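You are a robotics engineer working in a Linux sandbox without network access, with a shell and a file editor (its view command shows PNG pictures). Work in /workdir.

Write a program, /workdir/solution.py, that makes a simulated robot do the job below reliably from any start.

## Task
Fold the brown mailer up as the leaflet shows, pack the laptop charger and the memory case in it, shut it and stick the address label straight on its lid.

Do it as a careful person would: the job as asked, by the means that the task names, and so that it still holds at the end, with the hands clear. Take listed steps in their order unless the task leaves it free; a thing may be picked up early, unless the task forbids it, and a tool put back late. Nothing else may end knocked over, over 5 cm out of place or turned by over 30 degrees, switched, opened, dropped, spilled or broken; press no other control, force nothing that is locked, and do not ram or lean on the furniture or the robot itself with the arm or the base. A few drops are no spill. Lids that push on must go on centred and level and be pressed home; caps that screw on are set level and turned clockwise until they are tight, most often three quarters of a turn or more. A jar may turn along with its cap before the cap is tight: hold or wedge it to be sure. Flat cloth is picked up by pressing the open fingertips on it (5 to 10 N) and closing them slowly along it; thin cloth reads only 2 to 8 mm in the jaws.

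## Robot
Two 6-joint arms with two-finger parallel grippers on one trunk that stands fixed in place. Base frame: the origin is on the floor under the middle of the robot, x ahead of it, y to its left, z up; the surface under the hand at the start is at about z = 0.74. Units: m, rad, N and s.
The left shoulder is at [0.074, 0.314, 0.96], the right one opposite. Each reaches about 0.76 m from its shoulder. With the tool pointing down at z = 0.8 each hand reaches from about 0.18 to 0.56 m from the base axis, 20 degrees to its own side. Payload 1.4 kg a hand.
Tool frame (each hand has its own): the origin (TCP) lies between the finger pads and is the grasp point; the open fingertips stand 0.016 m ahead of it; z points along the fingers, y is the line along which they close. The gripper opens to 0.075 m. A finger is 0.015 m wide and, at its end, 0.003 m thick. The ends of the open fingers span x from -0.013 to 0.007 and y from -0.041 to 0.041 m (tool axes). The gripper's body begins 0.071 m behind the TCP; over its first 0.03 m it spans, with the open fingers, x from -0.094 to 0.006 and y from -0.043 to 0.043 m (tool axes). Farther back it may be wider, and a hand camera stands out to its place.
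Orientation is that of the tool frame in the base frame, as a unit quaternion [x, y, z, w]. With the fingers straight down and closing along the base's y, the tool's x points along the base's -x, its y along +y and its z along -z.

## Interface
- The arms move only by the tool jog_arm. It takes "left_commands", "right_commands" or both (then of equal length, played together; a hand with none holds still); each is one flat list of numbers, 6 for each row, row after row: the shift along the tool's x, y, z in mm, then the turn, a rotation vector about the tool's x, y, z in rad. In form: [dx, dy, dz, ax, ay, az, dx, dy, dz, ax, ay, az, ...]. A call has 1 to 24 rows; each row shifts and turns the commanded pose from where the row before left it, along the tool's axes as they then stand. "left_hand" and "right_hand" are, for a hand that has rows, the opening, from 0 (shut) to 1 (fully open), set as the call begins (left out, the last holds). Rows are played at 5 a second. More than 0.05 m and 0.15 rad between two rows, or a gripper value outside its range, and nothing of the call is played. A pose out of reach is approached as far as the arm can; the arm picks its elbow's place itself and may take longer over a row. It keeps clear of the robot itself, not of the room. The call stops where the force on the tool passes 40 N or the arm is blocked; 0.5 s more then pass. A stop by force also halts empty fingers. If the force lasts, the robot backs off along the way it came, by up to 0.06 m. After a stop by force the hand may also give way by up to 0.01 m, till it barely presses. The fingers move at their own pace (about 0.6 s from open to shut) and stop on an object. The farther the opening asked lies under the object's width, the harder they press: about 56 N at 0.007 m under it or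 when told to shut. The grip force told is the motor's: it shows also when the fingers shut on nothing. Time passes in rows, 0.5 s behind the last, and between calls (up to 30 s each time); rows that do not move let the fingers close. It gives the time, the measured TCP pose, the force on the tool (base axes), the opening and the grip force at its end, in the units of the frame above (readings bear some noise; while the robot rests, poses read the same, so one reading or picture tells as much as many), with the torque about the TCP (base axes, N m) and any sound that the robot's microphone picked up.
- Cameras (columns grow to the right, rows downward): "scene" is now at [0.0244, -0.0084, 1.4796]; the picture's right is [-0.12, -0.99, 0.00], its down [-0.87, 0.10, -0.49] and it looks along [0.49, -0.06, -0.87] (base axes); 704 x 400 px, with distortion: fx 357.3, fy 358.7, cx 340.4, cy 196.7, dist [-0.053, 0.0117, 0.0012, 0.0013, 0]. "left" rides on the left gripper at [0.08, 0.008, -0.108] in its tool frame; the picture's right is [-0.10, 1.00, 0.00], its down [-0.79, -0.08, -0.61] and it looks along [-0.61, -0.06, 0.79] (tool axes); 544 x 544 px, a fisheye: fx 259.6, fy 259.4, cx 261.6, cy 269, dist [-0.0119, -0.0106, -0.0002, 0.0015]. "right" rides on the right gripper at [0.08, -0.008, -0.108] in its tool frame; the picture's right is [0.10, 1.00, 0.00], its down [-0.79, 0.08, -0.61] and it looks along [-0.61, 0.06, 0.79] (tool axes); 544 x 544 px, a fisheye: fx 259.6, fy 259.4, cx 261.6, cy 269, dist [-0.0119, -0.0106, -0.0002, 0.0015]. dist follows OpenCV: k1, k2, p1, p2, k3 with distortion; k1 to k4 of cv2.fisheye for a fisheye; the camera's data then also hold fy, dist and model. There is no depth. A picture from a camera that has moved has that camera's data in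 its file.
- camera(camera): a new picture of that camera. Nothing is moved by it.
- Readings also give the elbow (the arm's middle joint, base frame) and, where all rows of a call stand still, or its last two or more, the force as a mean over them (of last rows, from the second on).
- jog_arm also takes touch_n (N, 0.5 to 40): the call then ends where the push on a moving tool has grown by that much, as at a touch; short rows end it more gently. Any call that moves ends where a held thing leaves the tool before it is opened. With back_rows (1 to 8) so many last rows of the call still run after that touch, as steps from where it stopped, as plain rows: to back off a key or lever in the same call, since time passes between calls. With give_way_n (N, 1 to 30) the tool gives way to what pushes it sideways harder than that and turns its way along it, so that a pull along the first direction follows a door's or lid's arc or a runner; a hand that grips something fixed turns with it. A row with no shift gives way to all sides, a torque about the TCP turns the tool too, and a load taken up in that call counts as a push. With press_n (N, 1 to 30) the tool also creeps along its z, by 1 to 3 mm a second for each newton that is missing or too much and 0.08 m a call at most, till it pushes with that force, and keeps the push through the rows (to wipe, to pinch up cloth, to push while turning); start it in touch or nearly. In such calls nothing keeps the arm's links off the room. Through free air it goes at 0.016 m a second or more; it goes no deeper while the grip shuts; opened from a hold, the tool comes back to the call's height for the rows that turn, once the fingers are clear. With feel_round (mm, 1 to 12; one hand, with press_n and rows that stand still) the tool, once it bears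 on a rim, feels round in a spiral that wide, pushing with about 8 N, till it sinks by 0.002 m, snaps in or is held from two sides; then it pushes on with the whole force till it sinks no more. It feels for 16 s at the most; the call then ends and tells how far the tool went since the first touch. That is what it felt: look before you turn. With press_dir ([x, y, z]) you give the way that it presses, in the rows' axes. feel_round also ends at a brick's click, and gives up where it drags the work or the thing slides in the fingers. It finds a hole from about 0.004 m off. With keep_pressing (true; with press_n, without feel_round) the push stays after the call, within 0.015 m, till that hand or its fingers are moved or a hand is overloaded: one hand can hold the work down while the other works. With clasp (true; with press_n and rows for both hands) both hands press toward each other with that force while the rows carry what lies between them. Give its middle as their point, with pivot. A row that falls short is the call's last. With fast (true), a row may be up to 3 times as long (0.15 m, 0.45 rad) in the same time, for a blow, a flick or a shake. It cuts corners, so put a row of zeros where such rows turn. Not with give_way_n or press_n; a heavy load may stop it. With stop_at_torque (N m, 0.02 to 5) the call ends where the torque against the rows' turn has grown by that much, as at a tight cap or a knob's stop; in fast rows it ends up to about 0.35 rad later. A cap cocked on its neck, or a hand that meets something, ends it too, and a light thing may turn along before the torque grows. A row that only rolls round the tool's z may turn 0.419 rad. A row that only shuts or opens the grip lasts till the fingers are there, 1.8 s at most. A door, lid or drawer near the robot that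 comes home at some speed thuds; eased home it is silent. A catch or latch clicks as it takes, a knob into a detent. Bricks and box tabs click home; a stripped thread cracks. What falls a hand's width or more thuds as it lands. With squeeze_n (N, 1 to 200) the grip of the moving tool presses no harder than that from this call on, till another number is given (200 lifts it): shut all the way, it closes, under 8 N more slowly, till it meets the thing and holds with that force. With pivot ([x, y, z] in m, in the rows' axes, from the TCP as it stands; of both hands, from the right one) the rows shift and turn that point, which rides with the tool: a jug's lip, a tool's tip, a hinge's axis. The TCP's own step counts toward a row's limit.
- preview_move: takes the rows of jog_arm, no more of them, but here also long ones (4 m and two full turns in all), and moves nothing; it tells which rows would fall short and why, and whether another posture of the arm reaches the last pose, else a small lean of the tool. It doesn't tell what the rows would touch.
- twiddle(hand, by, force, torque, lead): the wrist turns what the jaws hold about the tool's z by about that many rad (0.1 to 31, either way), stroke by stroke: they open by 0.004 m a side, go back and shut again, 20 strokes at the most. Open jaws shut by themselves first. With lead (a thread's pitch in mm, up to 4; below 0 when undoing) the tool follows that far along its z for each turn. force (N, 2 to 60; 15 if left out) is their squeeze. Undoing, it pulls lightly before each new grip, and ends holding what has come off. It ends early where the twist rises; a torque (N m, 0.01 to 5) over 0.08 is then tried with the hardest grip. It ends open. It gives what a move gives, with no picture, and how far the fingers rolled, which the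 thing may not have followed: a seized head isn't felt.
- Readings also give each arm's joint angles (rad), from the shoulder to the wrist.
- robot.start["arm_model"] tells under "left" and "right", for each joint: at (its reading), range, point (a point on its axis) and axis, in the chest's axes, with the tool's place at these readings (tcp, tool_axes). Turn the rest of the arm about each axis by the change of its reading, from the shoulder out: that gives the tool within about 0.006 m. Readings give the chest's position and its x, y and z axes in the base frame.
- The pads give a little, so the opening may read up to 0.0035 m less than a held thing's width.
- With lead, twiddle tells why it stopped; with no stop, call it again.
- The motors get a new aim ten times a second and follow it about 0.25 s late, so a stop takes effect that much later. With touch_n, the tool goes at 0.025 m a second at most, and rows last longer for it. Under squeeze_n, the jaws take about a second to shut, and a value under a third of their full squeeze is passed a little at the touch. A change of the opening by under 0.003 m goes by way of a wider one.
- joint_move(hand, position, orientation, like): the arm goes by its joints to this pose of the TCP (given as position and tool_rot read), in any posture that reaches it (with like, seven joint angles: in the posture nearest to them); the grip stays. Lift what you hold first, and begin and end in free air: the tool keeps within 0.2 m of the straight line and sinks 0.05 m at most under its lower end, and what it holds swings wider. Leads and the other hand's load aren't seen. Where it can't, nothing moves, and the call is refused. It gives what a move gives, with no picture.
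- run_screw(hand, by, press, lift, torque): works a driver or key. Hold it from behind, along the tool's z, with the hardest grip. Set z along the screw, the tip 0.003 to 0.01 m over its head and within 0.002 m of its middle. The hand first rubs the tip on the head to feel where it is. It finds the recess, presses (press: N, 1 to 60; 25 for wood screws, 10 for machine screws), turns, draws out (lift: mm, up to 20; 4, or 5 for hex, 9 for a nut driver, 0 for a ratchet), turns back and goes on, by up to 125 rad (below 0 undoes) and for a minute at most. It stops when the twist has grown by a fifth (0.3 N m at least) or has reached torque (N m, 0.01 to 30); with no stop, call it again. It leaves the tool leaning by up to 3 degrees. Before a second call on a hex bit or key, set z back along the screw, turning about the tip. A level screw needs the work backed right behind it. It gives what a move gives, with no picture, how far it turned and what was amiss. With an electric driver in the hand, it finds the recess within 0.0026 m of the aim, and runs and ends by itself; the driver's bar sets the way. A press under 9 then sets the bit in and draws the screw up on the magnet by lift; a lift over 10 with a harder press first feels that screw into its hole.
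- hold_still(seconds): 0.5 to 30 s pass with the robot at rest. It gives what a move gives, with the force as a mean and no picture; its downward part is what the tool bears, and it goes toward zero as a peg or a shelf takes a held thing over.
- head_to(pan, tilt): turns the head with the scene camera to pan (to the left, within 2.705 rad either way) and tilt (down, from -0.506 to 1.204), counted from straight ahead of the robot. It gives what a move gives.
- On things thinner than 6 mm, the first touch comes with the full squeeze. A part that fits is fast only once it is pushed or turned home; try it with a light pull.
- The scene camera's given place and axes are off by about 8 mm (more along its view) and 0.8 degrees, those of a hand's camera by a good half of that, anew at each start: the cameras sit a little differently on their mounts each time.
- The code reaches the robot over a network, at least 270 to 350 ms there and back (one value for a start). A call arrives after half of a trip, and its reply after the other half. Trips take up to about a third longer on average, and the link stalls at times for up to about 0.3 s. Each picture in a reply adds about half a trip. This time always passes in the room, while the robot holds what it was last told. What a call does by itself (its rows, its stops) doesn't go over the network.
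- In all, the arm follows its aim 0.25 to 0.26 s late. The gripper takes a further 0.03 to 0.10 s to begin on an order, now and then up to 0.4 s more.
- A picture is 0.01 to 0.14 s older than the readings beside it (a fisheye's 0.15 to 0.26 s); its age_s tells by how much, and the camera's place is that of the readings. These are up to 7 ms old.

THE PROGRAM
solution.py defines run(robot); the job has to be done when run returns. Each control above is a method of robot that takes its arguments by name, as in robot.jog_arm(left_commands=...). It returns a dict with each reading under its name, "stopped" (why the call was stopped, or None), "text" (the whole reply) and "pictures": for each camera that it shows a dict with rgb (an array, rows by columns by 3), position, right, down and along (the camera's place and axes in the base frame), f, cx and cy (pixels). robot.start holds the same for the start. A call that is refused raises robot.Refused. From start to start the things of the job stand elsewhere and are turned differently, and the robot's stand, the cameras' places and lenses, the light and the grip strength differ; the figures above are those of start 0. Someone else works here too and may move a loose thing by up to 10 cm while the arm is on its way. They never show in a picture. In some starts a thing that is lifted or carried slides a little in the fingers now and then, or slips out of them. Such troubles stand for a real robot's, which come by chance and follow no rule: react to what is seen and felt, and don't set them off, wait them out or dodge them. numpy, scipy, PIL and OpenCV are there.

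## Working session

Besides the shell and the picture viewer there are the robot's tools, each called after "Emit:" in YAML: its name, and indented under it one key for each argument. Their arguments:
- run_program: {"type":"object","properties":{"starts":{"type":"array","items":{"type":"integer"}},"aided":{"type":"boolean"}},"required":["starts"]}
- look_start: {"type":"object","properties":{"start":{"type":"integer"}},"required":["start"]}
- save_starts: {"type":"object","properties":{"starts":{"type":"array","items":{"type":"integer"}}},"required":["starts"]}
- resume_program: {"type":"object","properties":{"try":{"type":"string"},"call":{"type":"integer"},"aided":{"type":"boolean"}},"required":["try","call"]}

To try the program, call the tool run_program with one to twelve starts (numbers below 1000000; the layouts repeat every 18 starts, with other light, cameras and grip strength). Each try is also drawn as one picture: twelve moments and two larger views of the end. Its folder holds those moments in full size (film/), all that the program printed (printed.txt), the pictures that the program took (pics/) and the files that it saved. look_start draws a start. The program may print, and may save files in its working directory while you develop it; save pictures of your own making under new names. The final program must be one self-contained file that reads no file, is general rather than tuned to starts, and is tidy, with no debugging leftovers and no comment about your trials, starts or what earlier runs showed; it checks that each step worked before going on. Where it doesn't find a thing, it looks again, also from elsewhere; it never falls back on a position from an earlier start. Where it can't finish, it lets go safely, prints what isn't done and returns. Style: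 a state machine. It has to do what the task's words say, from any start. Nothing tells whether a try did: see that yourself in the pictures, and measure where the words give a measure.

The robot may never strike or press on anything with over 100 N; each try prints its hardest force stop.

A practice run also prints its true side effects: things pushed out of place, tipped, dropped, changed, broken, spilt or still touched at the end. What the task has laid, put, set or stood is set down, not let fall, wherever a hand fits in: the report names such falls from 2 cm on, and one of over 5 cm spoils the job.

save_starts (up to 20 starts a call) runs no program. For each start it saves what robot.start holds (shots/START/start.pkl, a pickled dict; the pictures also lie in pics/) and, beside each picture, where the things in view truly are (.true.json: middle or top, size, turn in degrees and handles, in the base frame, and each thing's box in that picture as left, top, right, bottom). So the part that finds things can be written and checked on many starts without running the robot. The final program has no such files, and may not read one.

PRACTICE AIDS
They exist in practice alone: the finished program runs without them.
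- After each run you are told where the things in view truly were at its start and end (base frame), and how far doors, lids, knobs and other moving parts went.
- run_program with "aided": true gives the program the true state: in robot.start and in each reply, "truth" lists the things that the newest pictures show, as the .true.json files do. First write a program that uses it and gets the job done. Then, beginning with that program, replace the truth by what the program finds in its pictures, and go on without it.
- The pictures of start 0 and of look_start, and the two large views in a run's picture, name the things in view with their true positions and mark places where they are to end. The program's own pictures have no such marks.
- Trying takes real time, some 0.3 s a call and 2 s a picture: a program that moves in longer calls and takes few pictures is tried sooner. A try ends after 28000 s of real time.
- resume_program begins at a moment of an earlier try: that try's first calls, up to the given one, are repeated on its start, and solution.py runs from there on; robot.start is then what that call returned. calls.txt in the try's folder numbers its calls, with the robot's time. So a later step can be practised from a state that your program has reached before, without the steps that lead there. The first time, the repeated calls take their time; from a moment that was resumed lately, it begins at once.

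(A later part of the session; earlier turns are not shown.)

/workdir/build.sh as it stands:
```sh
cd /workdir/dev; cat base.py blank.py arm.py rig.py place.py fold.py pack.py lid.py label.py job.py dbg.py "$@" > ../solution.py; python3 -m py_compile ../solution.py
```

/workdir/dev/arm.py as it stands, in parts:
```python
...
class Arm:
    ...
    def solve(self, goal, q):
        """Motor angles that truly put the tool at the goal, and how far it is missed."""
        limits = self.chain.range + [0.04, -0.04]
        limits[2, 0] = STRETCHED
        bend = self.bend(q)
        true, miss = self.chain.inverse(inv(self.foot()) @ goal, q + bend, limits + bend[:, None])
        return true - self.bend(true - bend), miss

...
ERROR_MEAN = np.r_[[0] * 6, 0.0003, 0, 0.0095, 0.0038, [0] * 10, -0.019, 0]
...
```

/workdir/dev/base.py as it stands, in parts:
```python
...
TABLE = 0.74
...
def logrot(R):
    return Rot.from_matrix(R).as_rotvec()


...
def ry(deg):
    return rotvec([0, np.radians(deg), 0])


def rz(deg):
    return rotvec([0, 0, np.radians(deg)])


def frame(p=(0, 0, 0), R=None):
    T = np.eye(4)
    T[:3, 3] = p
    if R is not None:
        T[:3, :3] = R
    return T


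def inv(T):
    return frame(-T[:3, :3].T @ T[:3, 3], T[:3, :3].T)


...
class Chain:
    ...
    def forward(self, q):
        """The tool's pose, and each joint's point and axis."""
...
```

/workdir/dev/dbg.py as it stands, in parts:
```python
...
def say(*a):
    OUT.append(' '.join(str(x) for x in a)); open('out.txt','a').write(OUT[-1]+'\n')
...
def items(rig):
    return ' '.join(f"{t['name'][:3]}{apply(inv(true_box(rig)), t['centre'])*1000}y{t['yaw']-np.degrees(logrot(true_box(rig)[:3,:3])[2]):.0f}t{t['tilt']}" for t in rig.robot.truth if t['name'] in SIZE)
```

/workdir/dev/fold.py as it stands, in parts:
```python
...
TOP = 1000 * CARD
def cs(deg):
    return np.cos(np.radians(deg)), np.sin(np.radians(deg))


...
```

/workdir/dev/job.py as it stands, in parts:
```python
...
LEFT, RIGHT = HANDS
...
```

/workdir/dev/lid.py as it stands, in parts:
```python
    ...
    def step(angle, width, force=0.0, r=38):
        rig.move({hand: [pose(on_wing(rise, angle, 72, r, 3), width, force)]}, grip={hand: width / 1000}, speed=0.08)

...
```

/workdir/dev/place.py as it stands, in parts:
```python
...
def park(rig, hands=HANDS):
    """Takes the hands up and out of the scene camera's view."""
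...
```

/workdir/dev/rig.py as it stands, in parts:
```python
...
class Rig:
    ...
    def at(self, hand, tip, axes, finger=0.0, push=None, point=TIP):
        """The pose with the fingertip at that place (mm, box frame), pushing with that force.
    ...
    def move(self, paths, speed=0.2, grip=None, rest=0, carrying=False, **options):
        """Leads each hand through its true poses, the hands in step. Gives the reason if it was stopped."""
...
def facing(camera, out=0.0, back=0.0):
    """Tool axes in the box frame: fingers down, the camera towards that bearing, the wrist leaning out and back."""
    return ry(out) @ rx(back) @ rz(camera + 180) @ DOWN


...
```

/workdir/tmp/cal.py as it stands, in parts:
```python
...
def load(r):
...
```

```bash
cd /workdir && for s in 8 17; do echo == $s; sed -n '/MARK left_side1/,/MARK pack1/p' runs/064_start$s/out.txt | grep -E "^#" | sed -E 's/ L=-?[0-9]+//; s/ [lr]w=-?[0-9]+//g' | awk '/press/{n++; if(n>2 && !/heard/) next} !/press/{n=0} {print}' | grep -vE "behind|ahead|roll \[.* (2|3)[0-9]\.[0-9]\]" | cut -c1-190; done
```

```text
== 8
#189 hold r(16,8,3)F(4,-2,26)w0 B=78 F=83 li=15 ri=14 |343,23,-96
#191 back ear l(57,48,30)F(0,-1,1)w0 B=68 F=83 lbe=156 li=15 ri=14 |343,23,-96
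#194 front ear l(55,-39,26)F(1,1,-0)w0 B=68 F=78 lbe=84 lfe=154 li=15 ri=14 |343,23,-96
#195 ears done l(151,-17,102)F(-1,-1,-1)w0 B=68 F=78 lbe=84 lfe=83 li=15 ri=14 |344,23,-96
#197 front up l(78,-73,46)F(-0,-3,0)w0 B=68 F=92 lbe=84 lfe=83 li=15 ri=14 |344,23,-97
#201 back up l(75,74,52)F(1,5,-1)w0 B=83 F=84 lbe=84 lfe=83 li=15 ri=14 |344,23,-97
#202 straight l(190,103,112)F(1,4,0)w0 B=80 F=84 lbe=84 lfe=83 li=15 ri=14 |344,23,-97
#212 roll [50.8 29.5 70.3] l(76,30,58)F(2,0,1)w57 B=79 F=82 lbe=99 lfe=104 li=78 lo=92 lt=14 ri=14 |344,23,-97
#213 roll [53.2 29.7 52.6] l(78,30,44)F(2,0,3)w52 B=79 F=82 lbe=93 lfe=95 li=101 lo=91 lt=12 ri=14 |344,23,-97
#220 shut [ 96.  -38.3  81.6] l(96,27,24)F(1,-1,2)w9 B=82 F=82 lbe=90 lfe=90 li=124 lo=90 lt=54 ri=14 |344,22,-96
#222 press 10 [ 95.1 -40.2  71.6] 12.9 2.3 l(95,25,14)F(3,-5,13)w13 B=83 F=83 lbe=90 lfe=90 li=115 lo=90 lt=61 ri=14 |345,23,-96
#223 press 16 [ 95.9 -40.3  70.3] 8.7 42.3 l(96,25,13)F(6,-6,18)w9 B=83 F=83 lbe=90 lfe=90 li=110 lo=90 lt=70 ri=14 |345,23,-96
#225 press 28 [ 95.2 -41.5  67.9] 9.5 4.0 l(95,25,11)F(3,-4,26)w10 B=84 F=84 lbe=90 lfe=90 li=100 lo=90 lt=80 ri=14 |345,23,-96 heard: click, click
#228 side done l(109,-11,119)F(0,0,-1)w33 B=84 F=84 lbe=90 lfe=90 li=100 lo=90 lt=80 ri=14 |345,23,-96
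#231 look B=84 F=84 lbe=90 lfe=90 li=100 lo=90 lt=80 ri=14 |345,22,-96
#235 hold l(13,-1,0)F(1,-0,25)w0 B=84 F=84 lbe=90 lfe=90 li=100 lo=90 lt=80 ri=14 |346,22,-96
#237 back ear r(67,40,20)F(2,-2,1)w0 B=84 F=84 lbe=90 lfe=90 li=100 lo=90 lt=80 rbe=146 ri=14 |346,22,-96
#240 front ear r(65,-42,20)F(1,1,1)w0 B=84 F=84 lbe=90 lfe=90 li=100 lo=90 lt=80 rbe=78 rfe=154 ri=14 |346,22,-96
#241 ears done r(155,-21,99)F(0,1,-1)w0 B=84 F=84 lbe=90 lfe=90 li=100 lo=90 lt=80 rbe=78 rfe=83 ri=14 |346,21,-96
#251 roll [52.4 24.6 65.4] r(78,25,53)F(3,-2,2)w57 B=84 F=84 lbe=90 lfe=90 li=100 lo=90 lt=80 rbe=90 rfe=90 ri=78 ro=90 rt=22 |346,21,-96
#252 roll [52.6 23.3 47.9] r(77,23,39)F(1,-1,3)w52 B=84 F=84 lbe=90 lfe=90 li=100 lo=90 lt=80 rbe=89 rfe=89 ri=99 ro=89 rt=22 |346,21,-96
#253 roll [56.  21.6 34. ] r(79,22,28)F(1,-1,2)w47 B=84 F=84 lbe=90 lfe=90 li=100 lo=90 lt=80 rbe=89 rfe=89 ri=117 ro=87 rt=19 |346,21,-96
#260 shut [ 95.  -41.6  79.5] r(95,23,21)F(-1,-1,-3)w9 B=84 F=84 lbe=90 lfe=90 li=100 lo=90 lt=80 rbe=90 rfe=90 ri=120 ro=90 rt=59 |346,22,-96
#261 press 10 [ 94.5 -42.7  73.2] 9.1 4.1 r(94,22,15)F(2,-1,12)w9 B=84 F=84 lbe=90 lfe=90 li=100 lo=90 lt=80 rbe=90 rfe=90 ri=117 ro=90 rt=62 |346,22,-96
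#262 press 16 [ 94.5 -43.2  72.5] 9.1 4.7 r(94,22,15)F(2,-2,16)w9 B=84 F=84 lbe=90 lfe=90 li=100 lo=90 lt=80 rbe=90 rfe=90 ri=112 ro=90 rt=68 |346,22,-96
#263 press 22 [ 93.9 -43.3  70.8] 9.5 5.7 r(94,22,13)F(1,-2,22)w10 B=84 F=84 lbe=90 lfe=90 li=100 lo=90 lt=80 rbe=90 rfe=90 ri=100 ro=90 rt=80 |346,22,-96 heard: click, click
#266 side done r(112,-11,119)F(-0,-1,-1)w35 B=84 F=84 lbe=90 lfe=90 li=100 lo=90 lt=80 rbe=90 rfe=90 ri=100 ro=90 rt=79 |346,22,-96
#269 look B=84 F=84 lbe=90 lfe=90 li=100 lo=90 lt=80 rbe=90 rfe=90 ri=100 ro=90 rt=79 |346,22,-96
== 17
#174 hold r(17,5,2)F(3,-3,25)w0 B=75 F=84 li=16 ri=16 |359,14,-97
#176 back ear l(58,43,25)F(2,-2,1)w0 B=65 F=84 lbe=149 li=16 ri=16 |359,14,-97
#179 front ear l(55,-42,23)F(1,1,1)w0 B=66 F=78 lbe=80 lfe=158 li=16 ri=16 |359,15,-97
#180 ears done l(152,-20,99)F(1,0,-3)w0 B=66 F=78 lbe=80 lfe=85 li=16 ri=16 |359,15,-97
#182 front up l(80,-71,46)F(0,-2,0)w0 B=66 F=92 lbe=80 lfe=85 li=16 ri=16 |359,15,-97
#186 back up l(75,74,44)F(-2,5,-2)w0 B=82 F=84 lbe=80 lfe=85 li=16 ri=16 |359,15,-96
#187 straight l(190,98,109)F(1,3,1)w0 B=76 F=84 lbe=80 lfe=85 li=16 ri=16 |359,15,-96
#197 roll [50.1 23.9 67.3] l(76,24,55)F(0,-1,2)w57 B=74 F=84 lbe=92 lfe=95 li=81 lo=91 lt=16 ri=16 |359,15,-96
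#198 roll [53.7 24.9 51. ] l(78,25,42)F(1,1,4)w50 B=74 F=83 lbe=92 lfe=94 li=102 lo=91 lt=16 ri=16 |359,15,-96
#203 shut [ 91.  -40.1  87.5] l(90,26,31)F(1,-3,4)w29 B=76 F=83 lbe=90 lfe=90 li=116 lo=90 lt=34 ri=16 |360,15,-96
#204 press 10 [ 92.7 -40.8  81.5] 16.3 33.5 l(94,26,26)F(6,-11,22)w16 B=78 F=83 lbe=90 lfe=90 li=119 lo=90 lt=49 ri=16 |360,15,-97
#205 press 16 [ 93.5 -39.7  74.8] 10.8 14.0 l(96,28,20)F(4,-7,18)w11 B=81 F=83 lbe=90 lfe=90 li=122 lo=90 lt=54 ri=16 |360,15,-97
#211 press 43 [ 92.2 -44.8  60.6] 9.2 6.5 l(93,22,5)F(2,-1,31)w9 B=84 F=84 lbe=90 lfe=90 li=100 lo=90 lt=81 ri=16 |364,12,-95 heard: click, click
#214 side done l(110,-14,115)F(-1,0,-1)w34 B=84 F=84 lbe=90 lfe=90 li=99 lo=90 lt=80 ri=16 |364,12,-95
#217 look B=84 F=84 lbe=90 lfe=90 li=99 lo=90 lt=80 ri=16 |364,12,-95
#221 hold l(15,-7,-4)F(2,-2,29)w0 B=84 F=84 lbe=90 lfe=90 li=99 lo=90 lt=80 ri=16 |366,10,-95
#223 back ear r(66,38,17)F(2,-3,1)w0 B=84 F=84 lbe=90 lfe=90 li=99 lo=90 lt=80 rbe=145 ri=16 |366,10,-95
#226 front ear r(64,-46,20)F(1,0,-0)w0 B=84 F=84 lbe=90 lfe=90 li=99 lo=90 lt=80 rbe=78 rfe=163 ri=16 |366,10,-95
#227 ears done r(155,-23,100)F(-0,-2,-1)w0 B=84 F=84 lbe=90 lfe=90 li=99 lo=90 lt=80 rbe=78 rfe=88 ri=16 |366,10,-95
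#237 roll [51.2 20.7 63.3] r(77,21,51)F(4,-1,2)w57 B=84 F=84 lbe=90 lfe=90 li=99 lo=90 lt=80 rbe=90 rfe=90 ri=48 ro=90 rt=52 |366,9,-95
#238 roll [53.1 21.3 46.6] r(78,21,38)F(3,-4,3)w52 B=84 F=84 lbe=90 lfe=90 li=99 lo=90 lt=80 rbe=90 rfe=90 ri=50 ro=90 rt=69 |366,9,-95
#243 shut [ 96.9 -42.2  79. ] r(98,23,21)F(-1,2,0)w10 B=84 F=84 lbe=90 lfe=90 li=99 lo=90 lt=80 rbe=90 rfe=90 ri=109 ro=90 rt=72 |366,9,-95
#244 press 10 [ 97.  -44.2  70.6] 9.5 2.2 r(98,22,13)F(2,-1,11)w10 B=84 F=84 lbe=90 lfe=90 li=99 lo=90 lt=80 rbe=90 rfe=90 ri=100 ro=90 rt=80 |366,9,-95 heard: click, click
#247 side done r(112,-13,118)F(-1,1,-1)w34 B=84 F=84 lbe=90 lfe=90 li=99 lo=90 lt=80 rbe=90 rfe=90 ri=99 ro=90 rt=80 |366,9,-95
#250 look B=84 F=84 lbe=90 lfe=90 li=99 lo=90 lt=80 rbe=90 rfe=90 ri=99 ro=90 rt=80 |366,9,-95
```

```bash
cd /workdir && for s in 8 17; do echo == $s; sed -n '/MARK pack1 /,/MARK pack7/p' runs/064_start$s/out.txt | sed -E 's/ (L|B|F|[lr][a-z]+)=-?[0-9]+//g' | cut -c1-150; done; echo == 9;  sed -n '/MARK right_side1/,$p' runs/064_start9/out.txt | grep -E "^#" | sed -E 's/ L=-?[0-9]+//; s/ l[a-z]+=-?[0-9]+//g' | cut -c1-150 | head -20
```

```text
== 8
MARK pack1 269 t 638.9 20:17:34
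#271 look |346,22,-96
lap[-279.8 -102.8   11. ]y6t0 mem[-257.1   73.5    8. ]y6t0
#275 gripped l(283,-106,10)F(-1,1,1)w44 |346,22,-96
#278 down l(26,16,14)F(2,-4,7)w44 |346,22,-96
MARK pack2 280 t 660.7 20:18:04
#282 look |346,22,-96
lap[-22.3  11.7  14. ]y-1t0 mem[-257.1   73.5    8. ]y6t0
#286 gripped l(260,69,8)F(-0,-1,0)w41 |346,22,-96
#289 down l(-51,30,72)F(6,2,23)w41 |276,-119,-138 tilt4
MARK pack3 291 t 685.6 20:18:44
#293 look |280,-119,-134
lap[-27.3  13.9  14. ]y1t0 mem[-133.3   22.8    8. ]y71t0
#298 BLOCKED l(137,29,15)F(3,-1,5)w74 |277,-141,-142
MARK pack4 299 t 699.3 20:19:06
#301 look |278,-141,-142
lap[-31.5  13.2  14. ]y1t0 mem[-150.3  -12.     8. ]y79t0
#306 BLOCKED l(156,-9,12)F(2,0,5)w74 |278,-142,-143
MARK pack5 307 t 713.1 20:19:26
#309 look |278,-142,-142
lap[-30.8  12.6  14. ]y1t0 mem[-150.9  -12.8    8. ]y79t0
#314 BLOCKED l(156,-10,12)F(1,-1,6)w74 |278,-143,-142
MARK pack6 315 t 726.6 20:19:54
#317 look |278,-143,-142
lap[-30.1  13.4  14. ]y1t0 mem[-151.5  -13.6    8. ]y79t0
#322 BLOCKED l(156,-12,11)F(3,-1,7)w74 |278,-144,-142
MARK pack7 323 t 740.3 20:20:23
== 17
MARK pack1 250 t 577.5 20:16:00
#252 look |366,9,-95
lap[-267.9   67.9   11. ]y14t0 mem[-297.1 -115.3    8. ]y5t0
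#256 gripped l(267,63,3)F(0,2,5)w45 |366,9,-95
#259 down l(23,13,5)F(3,-1,4)w45 |214,-129,-100 tilt60
MARK pack2 261 t 599.7 20:16:33
#263 look |479,290,10 tilt54
lap[-148.8 -233.7   11. ]y-104t0 mem[-194.6   59.7    8. ]y-100t0
moved (np.float64(80.64220170571545), np.float64(24.999999999999993))
MARK pack3 267 t 609.6 20:16:53
#269 look T=-14 |436,20,-29
lap[ -37.5 -118.    11. ]y-90t0 mem[-283.8  180.     8. ]y-64t0
moved (np.float64(132.13313945096223), np.float64(0.9999999999999897))
MARK pack4 274 t 620.9 20:17:10
#276 look |457,-121,-10
lap[-125.9 -109.5   11. ]y-112t0 mem[-254.9  397.8    8. ]y-83t0
#282 gripped l(144,-121,5)F(1,3,3)w44 |490,-194,39
#285 down l(82,380,4)F(1,1,6)w44 |490,-194,39
MARK pack5 287 t 649.3 20:17:52
#289 look |490,-194,39
lap[254.6 398.6  11. ]y-126t0 mem[153.2 530.9   8. ]y-132t0
moved (np.float64(57.33207839867699), np.float64(2.0000000000000027))
MARK pack6 294 t 659.2 20:18:06
#296 look |490,-194,39
lap[255.7 326.9  11. ]y-128t0 mem[153.2 530.9   8. ]y-132t0
#303 gripped l(-252,327,1)F(1,1,4)w44 |490,-194,39
#306 down l(-255,391,1)F(1,1,7)w44 |490,-194,39
MARK pack7 308 t 682.5 20:18:37
== 9
#254 hold l(18,2,0)F(1,-2,25)w0 B=84 F=84 ri=16 |369,0,-109
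#255 behind r(150,82,14)F(-0,1,2)w0 B=84 F=84 ri=15 |369,0,-109
#256 back ear r(69,40,17)F(1,-2,1)w0 B=84 F=84 rbe=145 ri=15 |369,0,-109
#258 ahead r(152,-93,16)F(0,-0,2)w0 B=84 F=84 rbe=78 ri=15 |369,0,-109
#259 front ear r(65,-43,19)F(1,0,1)w0 B=84 F=84 rbe=78 rfe=155 ri=15 |369,0,-109
#260 ears done r(158,-22,98)F(-1,-1,-1)w0 B=84 F=84 rbe=78 rfe=84 ri=15 |369,0,-109
#270 roll [51.5 19.9 62. ] r(77,20,50)F(0,-0,0)w57 B=84 F=84 rbe=83 rfe=84 ri=15 |369,0,-109
#271 roll [54.2 17.9 43.4] r(79,18,35)F(1,0,1)w52 B=84 F=84 rbe=82 rfe=84 ri=15 |369,0,-109
#272 roll [57.5 17.2 30.3] r(80,17,25)F(2,-0,1)w47 B=84 F=84 rbe=82 rfe=84 ri=15 |369,0,-109
#273 roll [64.2 17.2 22. ] r(83,17,19)F(4,-1,2)w38 B=84 F=84 rbe=83 rfe=84 ri=15 |369,0,-109
#274 roll [72.6 19.1 19.8] r(87,19,19)F(1,0,0)w28 B=84 F=84 rbe=84 rfe=84 ri=15 |369,0,-109
#275 roll [79.8 20.5 21.3] r(89,21,21)F(0,-1,1)w19 B=84 F=84 rbe=86 rfe=84 ri=15 |369,0,-109
#276 shut [ 96.7 -42.1  79.1] r(97,23,21)F(0,0,-0)w8 B=84 F=84 rbe=84 rfe=84 ri=15 |369,0,-109
#277 press 10 [100.7 -46.2  67.2] 8.5 1.9 r(101,17,8)F(2,-1,8)w8 B=84 F=84 rbe=80 rfe=86 ri=15 |369,0,-109
#278 press 16 [100.9 -44.1  65.6] 8.5 0.6 r(101,20,7)F(1,2,12)w8 B=84 F=87 rbe=80 rfe=86 ri=15 |369,0,-109
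#279 press 22 [100.8 -41.5  63.7] 8.5 1.3 r(102,24,6)F(3,3,13)w8 B=84 F=91 rbe=79 rfe=87 ri=15 |369,0,-109
#280 press 28 [100.7 -41.1  62.8] 8.5 1.5 r(101,24,5)F(2,2,21)w8 B=84 F=91 rbe=80 rfe=87 ri=15 |369,0,-109
#281 press 34 [100.9 -41.3  62.2] 8.5 2.0 r(102,24,4)F(3,1,26)w8 B=84 F=91 rbe=80 rfe=87 ri=15 |369,0,-109
#282 press 40 [104.4 -43.3  57.6] 8.6 2.4 r(105,22,-0)F(5,1,29)w9 B=84 F=91 rbe=80 rfe=88 ri=15 |369,0,-109
#283 press 44 [104.3 -43.5  57.4] 8.6 2.7 r(105,21,-1)F(4,1,33)w9 B=84 F=91 rbe=81 rfe=89 ri=15 |369,0,-109
```

```bash
cd /workdir && grep -E "MISS|RESYNC" runs/064_start*/out.txt | cut -c1-130 | head -20; cat > dev/x.py <<'E'
RESUME = None; PICS = None
def go(rig):
    hand = LEFT; arm = rig.arms[hand]
    for a in rig.arms.values(): a.errors = ERROR_MEAN.copy()
    rig.box = frame([0.35, 0.02, TABLE], rz(-90))
    park(rig); rig.move({hand: [rig.at(hand, (80, -70, 100), facing(0))]})
    first = True
    for camera, lean in ((0, 0), (0, 15), (0, -15)):
     for bx in (0.35, 0.37):
      for ty in (0.05, 0.08, 0.11):
        rig.box = frame([bx, ty - 0.05, TABLE], rz(-90))
        edge, outward, length = (50, -124.5), -90, 65
        way = np.append(cs(outward), 0)
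        finger, wide = np.sign(facing(camera)[:, 1] @ way), length + 9
        def pose(span, roll, force=26, z=0):
            axes = rz(outward) @ ry(-roll) @ facing(camera - outward, 0, lean)
            return rig.at(hand, np.append(edge, TOP + z) - length * way, axes, -finger * span / 2, (0, 0, -force))
        o = f'{camera} {lean} {bx} {ty}: '
        for p in (pose(wide, -2, 0), pose(wide, -0.5), pose(63, 26), pose(63, 41)):
            q = arm.solve(p, arm.aimed)[0]; step = inv(arm.command) @ arm.chain.forward(q)[0]
            t = rig.robot.preview_move(left_commands=[float(v) for v in np.r_[step[:3, 3] * 1000, logrot(step[:3, :3])]])['text']
            if 'every row' not in t and first: say(t[:400]); first = False
            o += ' ok' if 'every row' in t else ' ' + re.search(r'short by ([0-9.]+)', t).group(1)
        say(o, q * 57.3)
E
./build.sh truth.py x.py
```

```text
runs/064_start12/out.txt:RESYNC left out of reach
runs/064_start12/out.txt:RESYNC right out of reach
runs/064_start12/out.txt:RESYNC left out of reach
runs/064_start12/out.txt:RESYNC right out of reach
runs/064_start12/out.txt:RESYNC left out of reach
runs/064_start12/out.txt:RESYNC right out of reach
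runs/064_start12/out.txt:RESYNC left out of reach
runs/064_start12/out.txt:RESYNC right out of reach
runs/064_start12/out.txt:RESYNC left out of reach
runs/064_start12/out.txt:RESYNC right out of reach
runs/064_start12/out.txt:RESYNC left out of reach
runs/064_start12/out.txt:RESYNC right out of reach
runs/064_start17/out.txt:RESYNC left None
runs/064_start5/out.txt:RESYNC left None
runs/064_start9/out.txt:RESYNC left None
runs/064_start9/out.txt:MISS left 2 5 [ 4.8 78.7 34.4 66.6 33.3 -2.7]
runs/064_start9/out.txt:MISS left 3 5 [13.9 83.  34.4 70.1 30.4 -0.9]
runs/064_start9/out.txt:MISS left 0 5 [13.9 83.  34.4 70.1 30.4 -0.9]
runs/064_start9/out.txt:MISS left 1 5 [ 4.8 78.7 34.4 66.6 33.3 -2.7]
```

Emit:
run_program:
  starts: [12]
  aided: true

```text
start 12: the program ran to its end; ended at 36 s after 74 calls; force stops 0; side effects: none; picture: runs/065_start12/film.png
truly, at the start (base frame, m): brown mailer middle [0.325, -0.125, 0.741], turned -83.0 degrees; laptop charger middle [0.367, 0.224, 0.751], turned 43.0 degrees; brown mailer inside top [0.329, -0.125, 0.743], turned -83.0 degrees; memory case middle [0.615, 0.172, 0.748], turned 120.0 degrees; address label middle [0.413, -0.418, 0.815], turned -85.0 degrees; brown mailer left inner wall middle [0.302, 0.072, 0.741], turned to 0.0 degrees (shut 90.0, open 0.0); brown mailer left wall top middle [0.306, 0.038, 0.741], turned to 0.0 degrees (shut 90.0, open 0.0); brown mailer right outer wall middle [0.341, -0.255, 0.741], turned to 0.0 degrees (shut 90.0, open 0.0); brown mailer left outer wall middle [0.31, 0.004, 0.741], turned to 0.0 degrees (shut 90.0, open 0.0); brown mailer right wall top middle [0.345, -0.289, 0.741], turned to 0.0 degrees (shut 90.0, open 0.0); brown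 mailer left front ear middle [0.22, -0.015, 0.741], turned to -0.0 degrees (shut 90.0, open 0.0); brown mailer right front ear middle [0.249, -0.258, 0.741], turned to -0.0 degrees (shut 90.0, open 0.0); brown mailer right back ear middle [0.431, -0.236, 0.741], turned to 0.0 degrees (shut 90.0, open 0.0); brown mailer right inner wall middle [0.349, -0.323, 0.741], turned to 0.0 degrees (shut 90.0, open 0.0); brown mailer front wall middle [0.233, -0.136, 0.741], turned to 0.0 degrees (shut 90.0, open 0.0); brown mailer back wall middle [0.418, -0.114, 0.741], turned to -0.0 degrees (shut 90.0, open 0.0)
truly, at the end (base frame, m): brown mailer middle [0.325, -0.125, 0.741], turned -83.0 degrees; laptop charger middle [0.367, 0.224, 0.751], turned 43.0 degrees; brown mailer inside top [0.329, -0.125, 0.743], turned -83.0 degrees; memory case middle [0.615, 0.172, 0.748], turned 120.0 degrees; address label middle [0.413, -0.418, 0.815], turned -85.0 degrees; brown mailer left inner wall middle [0.302, 0.072, 0.741], turned to 0.0 degrees (shut 90.0, open 0.0); brown mailer left wall top middle [0.306, 0.038, 0.741], turned to 0.0 degrees (shut 90.0, open 0.0); brown mailer left outer wall middle [0.31, 0.004, 0.741], turned to 0.0 degrees (shut 90.0, open 0.0); brown mailer left front ear middle [0.22, -0.015, 0.741], turned to -0.0 degrees (shut 90.0, open 0.0); brown mailer left back ear middle [0.402, 0.007, 0.741], turned to 0.0 degrees (shut 90.0, open 0.0); brown mailer left lid wing middle [0.496, 0.006, 0.741], turned to 0.0 degrees (shut 90.0, open 0.0); label feeder middle [0.438, -0.415, 0.777], turned -85.0 degrees; brown mailer front wall middle [0.233, -0.136, 0.741], turned to 0.0 degrees (shut 90.0, open 0.0); brown mailer right inner wall middle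 [0.349, -0.323, 0.741], turned to 0.0 degrees (shut 90.0, open 0.0); brown mailer back wall middle [0.418, -0.114, 0.741], turned to -0.0 degrees (shut 90.0, open 0.0); brown mailer right wall top middle [0.345, -0.289, 0.741], turned to 0.0 degrees (shut 90.0, open 0.0)
truly, parts that move: brown mailer left inner wall turns from 90 (shut) to 0 (open) degrees: 0 at the start, 0 to 0 on the way, 0 at the end; brown mailer left wall top turns from 90 (shut) to 0 (open) degrees: 0 at the start, 0 to 0 on the way, 0 at the end; brown mailer right outer wall turns from 90 (shut) to 0 (open) degrees: 0 at the start, 0 to 0 on the way, 0 at the end; brown mailer left outer wall turns from 90 (shut) to 0 (open) degrees: 0 at the start, 0 to 0 on the way, 0 at the end; brown mailer right wall top turns from 90 (shut) to 0 (open) degrees: 0 at the start, 0 to 0 on the way, 0 at the end; brown mailer left front ear turns from 90 (shut) to 0 (open) degrees: -0 at the start, -0 to -0 on the way, -0 at the end; brown mailer right front ear turns from 90 (shut) to 0 (open) degrees: -0 at the start, -0 to -0 on the way, -0 at the end; brown mailer right back ear turns from 90 (shut) to 0 (open) degrees: 0 at the start, 0 to 0 on the way, 0 at the end
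```

```bash
cd /workdir && cat runs/065*/out.txt | cut -c1-400
```

```text
0 0 0.35 0.05:  ok ok ok ok [ 42.2  69.7  68.5  74.4  68.5 -60.6]
0 0 0.35 0.08:  ok ok ok ok [ 39.1  65.3  76.7  71.   69.4 -63.4]
0 0 0.35 0.11:  ok ok ok ok [ 35.8  61.7  83.4  68.3  70.5 -66.3]
0 0 0.37 0.05:  ok ok ok ok [ 40.5  73.2  61.6  78.1  69.  -61.8]
0 0 0.37 0.08:  ok ok ok ok [ 37.5  69.3  69.3  75.3  70.  -64.9]
0 0 0.37 0.11:  ok ok ok ok [ 34.2  65.5  76.6  72.3  71.1 -67.7]
0 15 0.35 0.05:  ok ok ok ok [ 47.3  72.6  62.8  77.8  74.7 -57.5]
0 15 0.35 0.08:  ok ok ok ok [ 44.7  70.7  67.8  77.2  75.6 -60.7]
0 15 0.35 0.11:  ok ok ok ok [ 41.8  69.3  72.2  76.7  76.7 -63.9]
0 15 0.37 0.05:  ok ok ok ok [ 45.5  73.5  60.1  78.2  75.5 -58.3]
0 15 0.37 0.08:  ok ok ok ok [ 43.   71.6  65.1  77.6  76.5 -61.4]
0 15 0.37 0.11:  ok ok ok ok [ 40.1  70.   69.5  77.1  77.6 -64.5]
0 -15 0.35 0.05:  ok ok ok ok [ 36.8  60.9  84.4  61.9  62.5 -60.9]
0 -15 0.35 0.08:  ok ok ok ok [ 33.3  58.   89.7  60.8  63.2 -64.7]
left hand would fall short: row 1 (row 1: the arm would meet the robot's body; short by 0.003 m and 0.0 rad; no clear posture reaches the last pose from here; it does with the tool turned by [0.0, 0.262, -0.035] rad about the base axes)
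0 -15 0.35 0.11:  ok 0.003 ok ok [ 29.5  55.5  94.1  60.1  64.2 -68.7]
0 -15 0.37 0.05:  ok ok ok ok [ 35.2  64.7  77.4  66.4  62.8 -62.7]
0 -15 0.37 0.08:  ok ok ok ok [ 31.8  61.7  83.   65.   63.6 -66.3]
0 -15 0.37 0.11:  ok ok ok ok [ 28.1  59.1  87.6  64.   64.6 -70.1]
```

```bash
cd /workdir && cat > dev/x.py <<'E'
RESUME = None; PICS = None
def go(rig):
    hand = LEFT; arm = rig.arms[hand]
    park(rig)
    first = 0
    for s in (12, 17, 8, 9, 10):
     d = pickle.load(open(f'/workdir/runs/064_start{s}/cp_nick_front1.pkl', 'rb'))
     for h, a in rig.arms.items(): a.errors = d['arms'][h]['errors']
     say(s, arm.errors[:6] * 57.3, d['rig']['box'][:2, 3] * 1000)
     for camera, lean, dx, x, F in ((0, 0, 0, 50, 26), (0, 0, 0.012, 50, 26), (0, 15, 0, 50, 26), (0, 0, 0, 75, 26), (0, 0, 0, 50, 18), (0, 15, 0.012, 60, 22)):
        rig.box = frame([dx, 0, 0]) @ d['rig']['box']
        edge, outward, length = (x, -124.5), -90, 65
        way = np.append(cs(outward), 0)
        finger, wide = np.sign(facing(camera)[:, 1] @ way), length + 9
        def pose(span, roll, force=F, z=0):
            axes = rz(outward) @ ry(-roll) @ facing(camera - outward, 0, lean)
            return rig.at(hand, np.append(edge, TOP + z) - length * way, axes, -finger * span / 2, (0, 0, -force))
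        o = f'  {lean} {dx} {x} {F}: '
        for p in (pose(wide, -2, 0), pose(wide, -0.5), pose(63, 26), pose(63, 41)):
            q = arm.solve(p, arm.aimed)[0]; step = inv(arm.command) @ arm.chain.forward(q)[0]
            t = rig.robot.preview_move(left_commands=[float(v) for v in np.r_[step[:3, 3] * 1000, logrot(step[:3, :3])]])['text']
            if 'every row' not in t and first < 2: say(t[:400]); first += 1
            o += ' ok' if 'every row' in t else ' ' + re.search(r'short by ([0-9.]+)', t).group(1)
        p = pose(wide, -0.5); q = arm.solve(p, arm.aimed)[0]; T, pts, _ = arm.chain.forward(q)
        say(o, q * 57.3, T[:3, 3] * 1000, pts[2] * 1000, pts[4] * 1000)
E
./build.sh truth.py x.py; grep -B3 -A3 "RESYNC left" runs/064_start12/out.txt | head -20 | cut -c1-200
```

```text
#109 felt 10.0 [  50.3 -124.6   -0.6] l(50,-98,0)F(1,-3,13)w54 li=11 lw=13 ri=16 |348,9,-91 left hand out of reach, approached as far as the arm can: ro
#110 roll 0.0 l(84,-111,8)F(-3,3,17)w20 li=12 lw=13 ri=16 |336,22,-91
#112 nicked l(92,-146,28)F(-1,-0,1)w74 li=12 lw=13 ri=16 |334,23,-91 left hand out of reach, approached as far as the arm can: ro
RESYNC left out of reach
RESYNC right out of reach
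RESYNC left out of reach
RESYNC right out of reach
RESYNC left out of reach
RESYNC right out of reach
#116 look li=12 lw=13 ri=16 |334,23,-91 left hand out of reach, approached as far as the arm can: ro
MARK nick_front2 116 t 234.2 20:06:17
--
#135 felt 11.2 [  51.7 -126.    -1.1] l(52,-96,-0)F(-4,-1,11)w59 li=12 lw=13 ri=16 |346,22,-91 left hand out of reach, approached as far as the arm can: ro
#136 roll 0.1 l(64,-96,11)F(-2,5,20)w32 li=12 lw=13 ri=16 |332,34,-91
#138 nicked l(89,-147,28)F(-1,-0,0)w74 li=12 lw=13 ri=16 |328,36,-92 left hand out of reach, approached as far as the arm can: ro
RESYNC left out of reach
RESYNC right out of reach
RESYNC left out of reach
RESYNC right out of reach
RESYNC left out of reach
```

Emit:
run_program:
  starts: [12]

```text
start 12: the program ran to its end; ended at 52 s after 121 calls; force stops 0; side effects: none; picture: runs/066_start12/film.png
truly, at the start (base frame, m): brown mailer middle [0.325, -0.125, 0.741], turned -83.0 degrees; laptop charger middle [0.367, 0.224, 0.751], turned 43.0 degrees; brown mailer inside top [0.329, -0.125, 0.743], turned -83.0 degrees; memory case middle [0.615, 0.172, 0.748], turned 120.0 degrees; address label middle [0.413, -0.418, 0.815], turned -85.0 degrees; brown mailer left inner wall middle [0.302, 0.072, 0.741], turned to 0.0 degrees (shut 90.0, open 0.0); brown mailer left wall top middle [0.306, 0.038, 0.741], turned to 0.0 degrees (shut 90.0, open 0.0); brown mailer right outer wall middle [0.341, -0.255, 0.741], turned to 0.0 degrees (shut 90.0, open 0.0); brown mailer left outer wall middle [0.31, 0.004, 0.741], turned to 0.0 degrees (shut 90.0, open 0.0); brown mailer right wall top middle [0.345, -0.289, 0.741], turned to 0.0 degrees (shut 90.0, open 0.0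); brown mailer left front ear middle [0.22, -0.015, 0.741], turned to -0.0 degrees (shut 90.0, open 0.0); brown mailer right front ear middle [0.249, -0.258, 0.741], turned to -0.0 degrees (shut 90.0, open 0.0); brown mailer right back ear middle [0.431, -0.236, 0.741], turned to 0.0 degrees (shut 90.0, open 0.0); brown mailer right inner wall middle [0.349, -0.323, 0.741], turned to 0.0 degrees (shut 90.0, open 0.0); brown mailer front wall middle [0.233, -0.136, 0.741], turned to 0.0 degrees (shut 90.0, open 0.0); brown mailer back wall middle [0.418, -0.114, 0.741], turned to -0.0 degrees (shut 90.0, open 0.0)
truly, at the end (base frame, m): brown mailer middle [0.325, -0.125, 0.741], turned -83.0 degrees; laptop charger middle [0.367, 0.224, 0.751], turned 43.0 degrees; brown mailer inside top [0.329, -0.125, 0.743], turned -83.0 degrees; memory case middle [0.615, 0.172, 0.748], turned 120.0 degrees; address label middle [0.413, -0.418, 0.815], turned -85.0 degrees; red plug middle [0.269, 0.415, 0.745], turned -90.0 degrees; label feeder middle [0.438, -0.415, 0.777], turned -85.0 degrees; yellow plug middle [0.268, 0.525, 0.746], turned -90.0 degrees; brown mailer right inner wall middle [0.349, -0.323, 0.741], turned to 0.0 degrees (shut 90.0, open 0.0); red lead middle [0.42, 0.415, 0.743]; brown mailer right wall top middle [0.345, -0.289, 0.741], turned to 0.0 degrees (shut 90.0, open 0.0); orange plug middle [0.27, 0.58, 0.744], turned -90.0 degrees; brown mailer right front ear middle [0.249, -0.258, 0.741], turned to -0.0 degrees (shut 90.0, open 0.0); yellow lead middle [0.42, 0.525, 0.743]; brown mailer right outer wall middle [0.341, -0.255, 0.741], turned to 0.0 degrees (shut 90.0, open 0.0); orange lead middle [0.42, 0.578, 0.743]
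truly, parts that move: brown mailer left inner wall turns from 90 (shut) to 0 (open) degrees: 0 at the start, 0 to 0 on the way, 0 at the end; brown mailer left wall top turns from 90 (shut) to 0 (open) degrees: 0 at the start, 0 to 0 on the way, 0 at the end; brown mailer right outer wall turns from 90 (shut) to 0 (open) degrees: 0 at the start, 0 to 0 on the way, 0 at the end; brown mailer left outer wall turns from 90 (shut) to 0 (open) degrees: 0 at the start, 0 to 0 on the way, 0 at the end; brown mailer right wall top turns from 90 (shut) to 0 (open) degrees: 0 at the start, 0 to 0 on the way, 0 at the end; brown mailer left front ear turns from 90 (shut) to 0 (open) degrees: -0 at the start, -0 to -0 on the way, -0 at the end; brown mailer right front ear turns from 90 (shut) to 0 (open) degrees: -0 at the start, -0 to -0 on the way, -0 at the end; brown mailer right back ear turns from 90 (shut) to 0 (open) degrees: 0 at the start, 0 to 0 on the way, 0 at the end
```

```bash
cd /workdir && cat runs/066*/out.txt | cut -c1-300
```

```text
12 [-0.3  0.2  0.4  2.3 -0.6  0.9] [348.    8.7]
left hand would fall short: row 1 (row 1: the arm would meet the robot's body; short by 0.041 m and 0.157 rad; no clear posture reaches the last pose from here; it does with the tool turned by [0.017, 0.262, 0.0] rad about the base axes)
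  0 0 50 26:  ok 0.041 ok ok [ 58.5  37.7 120.   26.3  86.7 -33.6] [217.1  72.4 726.8] [ 155.   145.5 1169. ] [250.5 -10.2 888.4]
  0 0.012 50 26:  ok ok ok ok [ 56.8  38.9 118.3  27.2  86.6 -35.3] [227.7  72.4 725.1] [ 161.8  144.8 1165.7] [263.   -9.4 886.5]
  15 0 50 26:  ok ok ok ok [ 62.3  49.3 103.   41.1  91.5 -29.1] [219.6  51.7 718.9] [ 162.5  105.1 1132.2] [250.1 -61.5 861.9]
left hand would fall short: row 1 (row 1: the arm would meet the robot's body; short by 0.036 m and 0.14 rad; no clear posture reaches the last pose from here; it does with the tool turned by [0.017, 0.262, 0.0] rad about the base axes)
  0 0 75 26:  ok 0.036 ok ok [ 56.   34.2 125.6  23.9  86.5 -36. ] [217.7  94.6 730.4] [ 154.3  160.5 1178.4] [252.6  14.8 892.9]
  0 0 50 18:  ok 0.005 ok ok [ 58.5  36.  119.2  26.7  87.7 -33.6] [225.8  63.7 736.7] [ 151.7  150.8 1173.7] [253.5 -15.  901.2]
  15 0.012 60 22:  ok ok ok ok [ 59.9  48.  103.7  41.1  92.5 -31.5] [234.6  59.3 724.4] [ 168.5  113.  1136.7] [264.4 -52.4 868.5]
17 [ 0.3  0.2  0.1  3.7  1.8 -2.4] [352.6   8.2]
  0 0 50 26:  ok 0.027 ok ok [ 56.9  36.8 121.4  25.   85.5 -32.1] [218.5  75.6 727.2] [ 157.3  151.  1171.6] [256.9  -1.8 890.4]
  0 0.012 50 26:  ok ok ok ok [ 55.2  38.  119.6  25.8  85.3 -33.8] [229.2  75.7 725.5] [ 164.2  150.3 1168.3] [269.3  -0.9 888.5]
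  15 0 50 26:  ok ok ok ok [ 60.9  48.2 104.8  39.3  90.4 -27.3] [220.7  55.  718.5] [ 165.4  110.5 1136. ] [256.6 -53.4 864.1]
  0 0 75 26:  ok 0.023 ok ok [ 54.3  33.4 126.8  22.6  85.2 -34.6] [219.3  97.7 730.7] [ 156.4  166.  1180.6] [259.   23.3 894.8]
  0 0 50 18:  ok ok ok ok [ 56.9  35.1 120.5  25.2  86.1 -32.1] [226.9  66.1 736.9] [ 153.8  156.2 1176.1] [260.1  -6.7 903.3]
  15 0.012 60 22:  ok ok ok ok [ 58.5  47.  105.4  39.2  91.3 -29.7] [235.7  62.4 723.8] [ 171.3  118.5 1140.3] [271.  -44.2 870.6]
8 [-0.1  0.2  0.1  0.8 -0.4  6.4] [354.2   7.3]
  0 0 50 26:  ok 0.006 ok ok [ 56.6  39.3 117.4  29.   85.9 -43.1] [231.3  73.6 725.5] [ 163.2  143.9 1164.5] [264.6  -9.8 885.6]
  0 0.012 50 26:  ok ok ok ok [ 55.   40.5 115.5  29.9  85.8 -44.7] [241.8  73.6 723.7] [ 170.   143.3 1160.8] [276.9  -9.  883.6]
  15 0 50 26:  ok ok ok ok [ 60.7  50.6 100.7  43.4  91.2 -38.4] [233.9  53.4 718.5] [ 169.7  104.8 1127.7] [262.7 -60.8 860. ]
  0 0 75 26:  ok 0.004 ok ok [ 53.9  36.  122.8  26.6  85.7 -45.7] [232.5  95.6 728.9] [ 163.1  158.6 1173.8] [267.4  15.3 889.8]
  0 0 50 18:  ok ok ok ok [ 56.6  37.6 116.5  29.4  87.1 -43.1] [240.9  65.5 736. ] [ 159.7  149.1 1169.4] [267.8 -14.6 899. ]
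  15 0.012 60 22:  ok ok ok ok [ 58.3  49.4 101.2  43.4  92.4 -40.8] [249.6  61.2 724.3] [ 175.8  112.6 1132.1] [277.3 -51.6 866.7]
9 [-0.2  0.1  0.1  2.8 -0.7  1.1] [349.4   5.8]
  0 0 50 26:  ok 0.024 ok ok [ 58.3  38.3 119.6  26.2  86.9 -34.9] [219.7  71.9 724.3] [ 156.6  143.7 1167.2] [252.  -11.  885.9]
  0 0.012 50 26:  ok ok ok ok [ 56.6  39.5 117.8  27.   86.8 -36.5] [230.3  72.  722.6] [ 163.4  143.1 1163.8] [264.4 -10.2 883.9]
  15 0 50 26:  ok ok ok ok [ 62.2  49.9 102.7  40.9  91.8 -30.2] [222.   51.4 716.1] [ 163.5  103.6 1130.1] [250.9 -62.1 859. ]
  0 0 75 26:  ok 0.016 ok ok [ 55.8  34.9 125.1  23.7  86.7 -37.4] [220.7  94.1 728.1] [ 156.2  158.6 1176.7] [254.4  14.  890.5]
  0 0 50 18:  ok ok ok ok [ 58.3  36.7 118.7  26.5  88.  -34.9] [228.8  63.3 734.4] [ 153.3  148.9 1171.9] [255.  -15.9 898.8]
  15 0.012 60 22:  ok ok ok ok [ 59.8  48.6 103.3  40.8  92.9 -32.6] [237.4  59.  721.8] [ 169.6  111.6 1134.7] [265.3 -53.1 865.8]
10 [-0.1  0.1  0.1 -0.9 -1.   1.3] [350.6  48.6]
  0 0 50 26:  ok ok ok ok [ 51.9  34.3 125.6  26.   86.5 -40.8] [229.5 113.7 731.5] [ 164.3  167.1 1178.1] [270.4  31.6 890.8]
  0 0.012 50 26:  ok ok ok ok [ 50.2  35.7 123.6  27.   86.3 -42.5] [239.9 113.7 729.8] [ 171.3  166.4 1174.6] [282.7  32.5 888.8]
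  15 0 50 26:  ok ok ok ok [ 56.7  45.3 110.4  39.2  92.1 -35.3] [233.4  94.  725.3] [ 174.1  126.7 1145.9] [270.2 -19.6 865.8]
  0 0 75 26:  ok ok ok ok [ 48.8  31.2 130.5  23.9  86.2 -43.9] [229.8 135.7 734.3] [ 163.3  181.9 1185.8] [272.6  57.  894.4]
  0 0 50 18:  ok ok ok ok [ 51.9  32.9 124.8  26.6  87.7 -40.8] [238.1 108.6 739.8] [ 160.7  171.6 1181.9] [273.3  28.  901.2]
  15 0.012 60 22:  ok ok ok ok [ 54.1  44.3 110.7  39.3  93.4 -37.8] [247.9 103.2 729.9] [ 179.9  134.5 1149. ] [284.2  -9.7 870.8]
```

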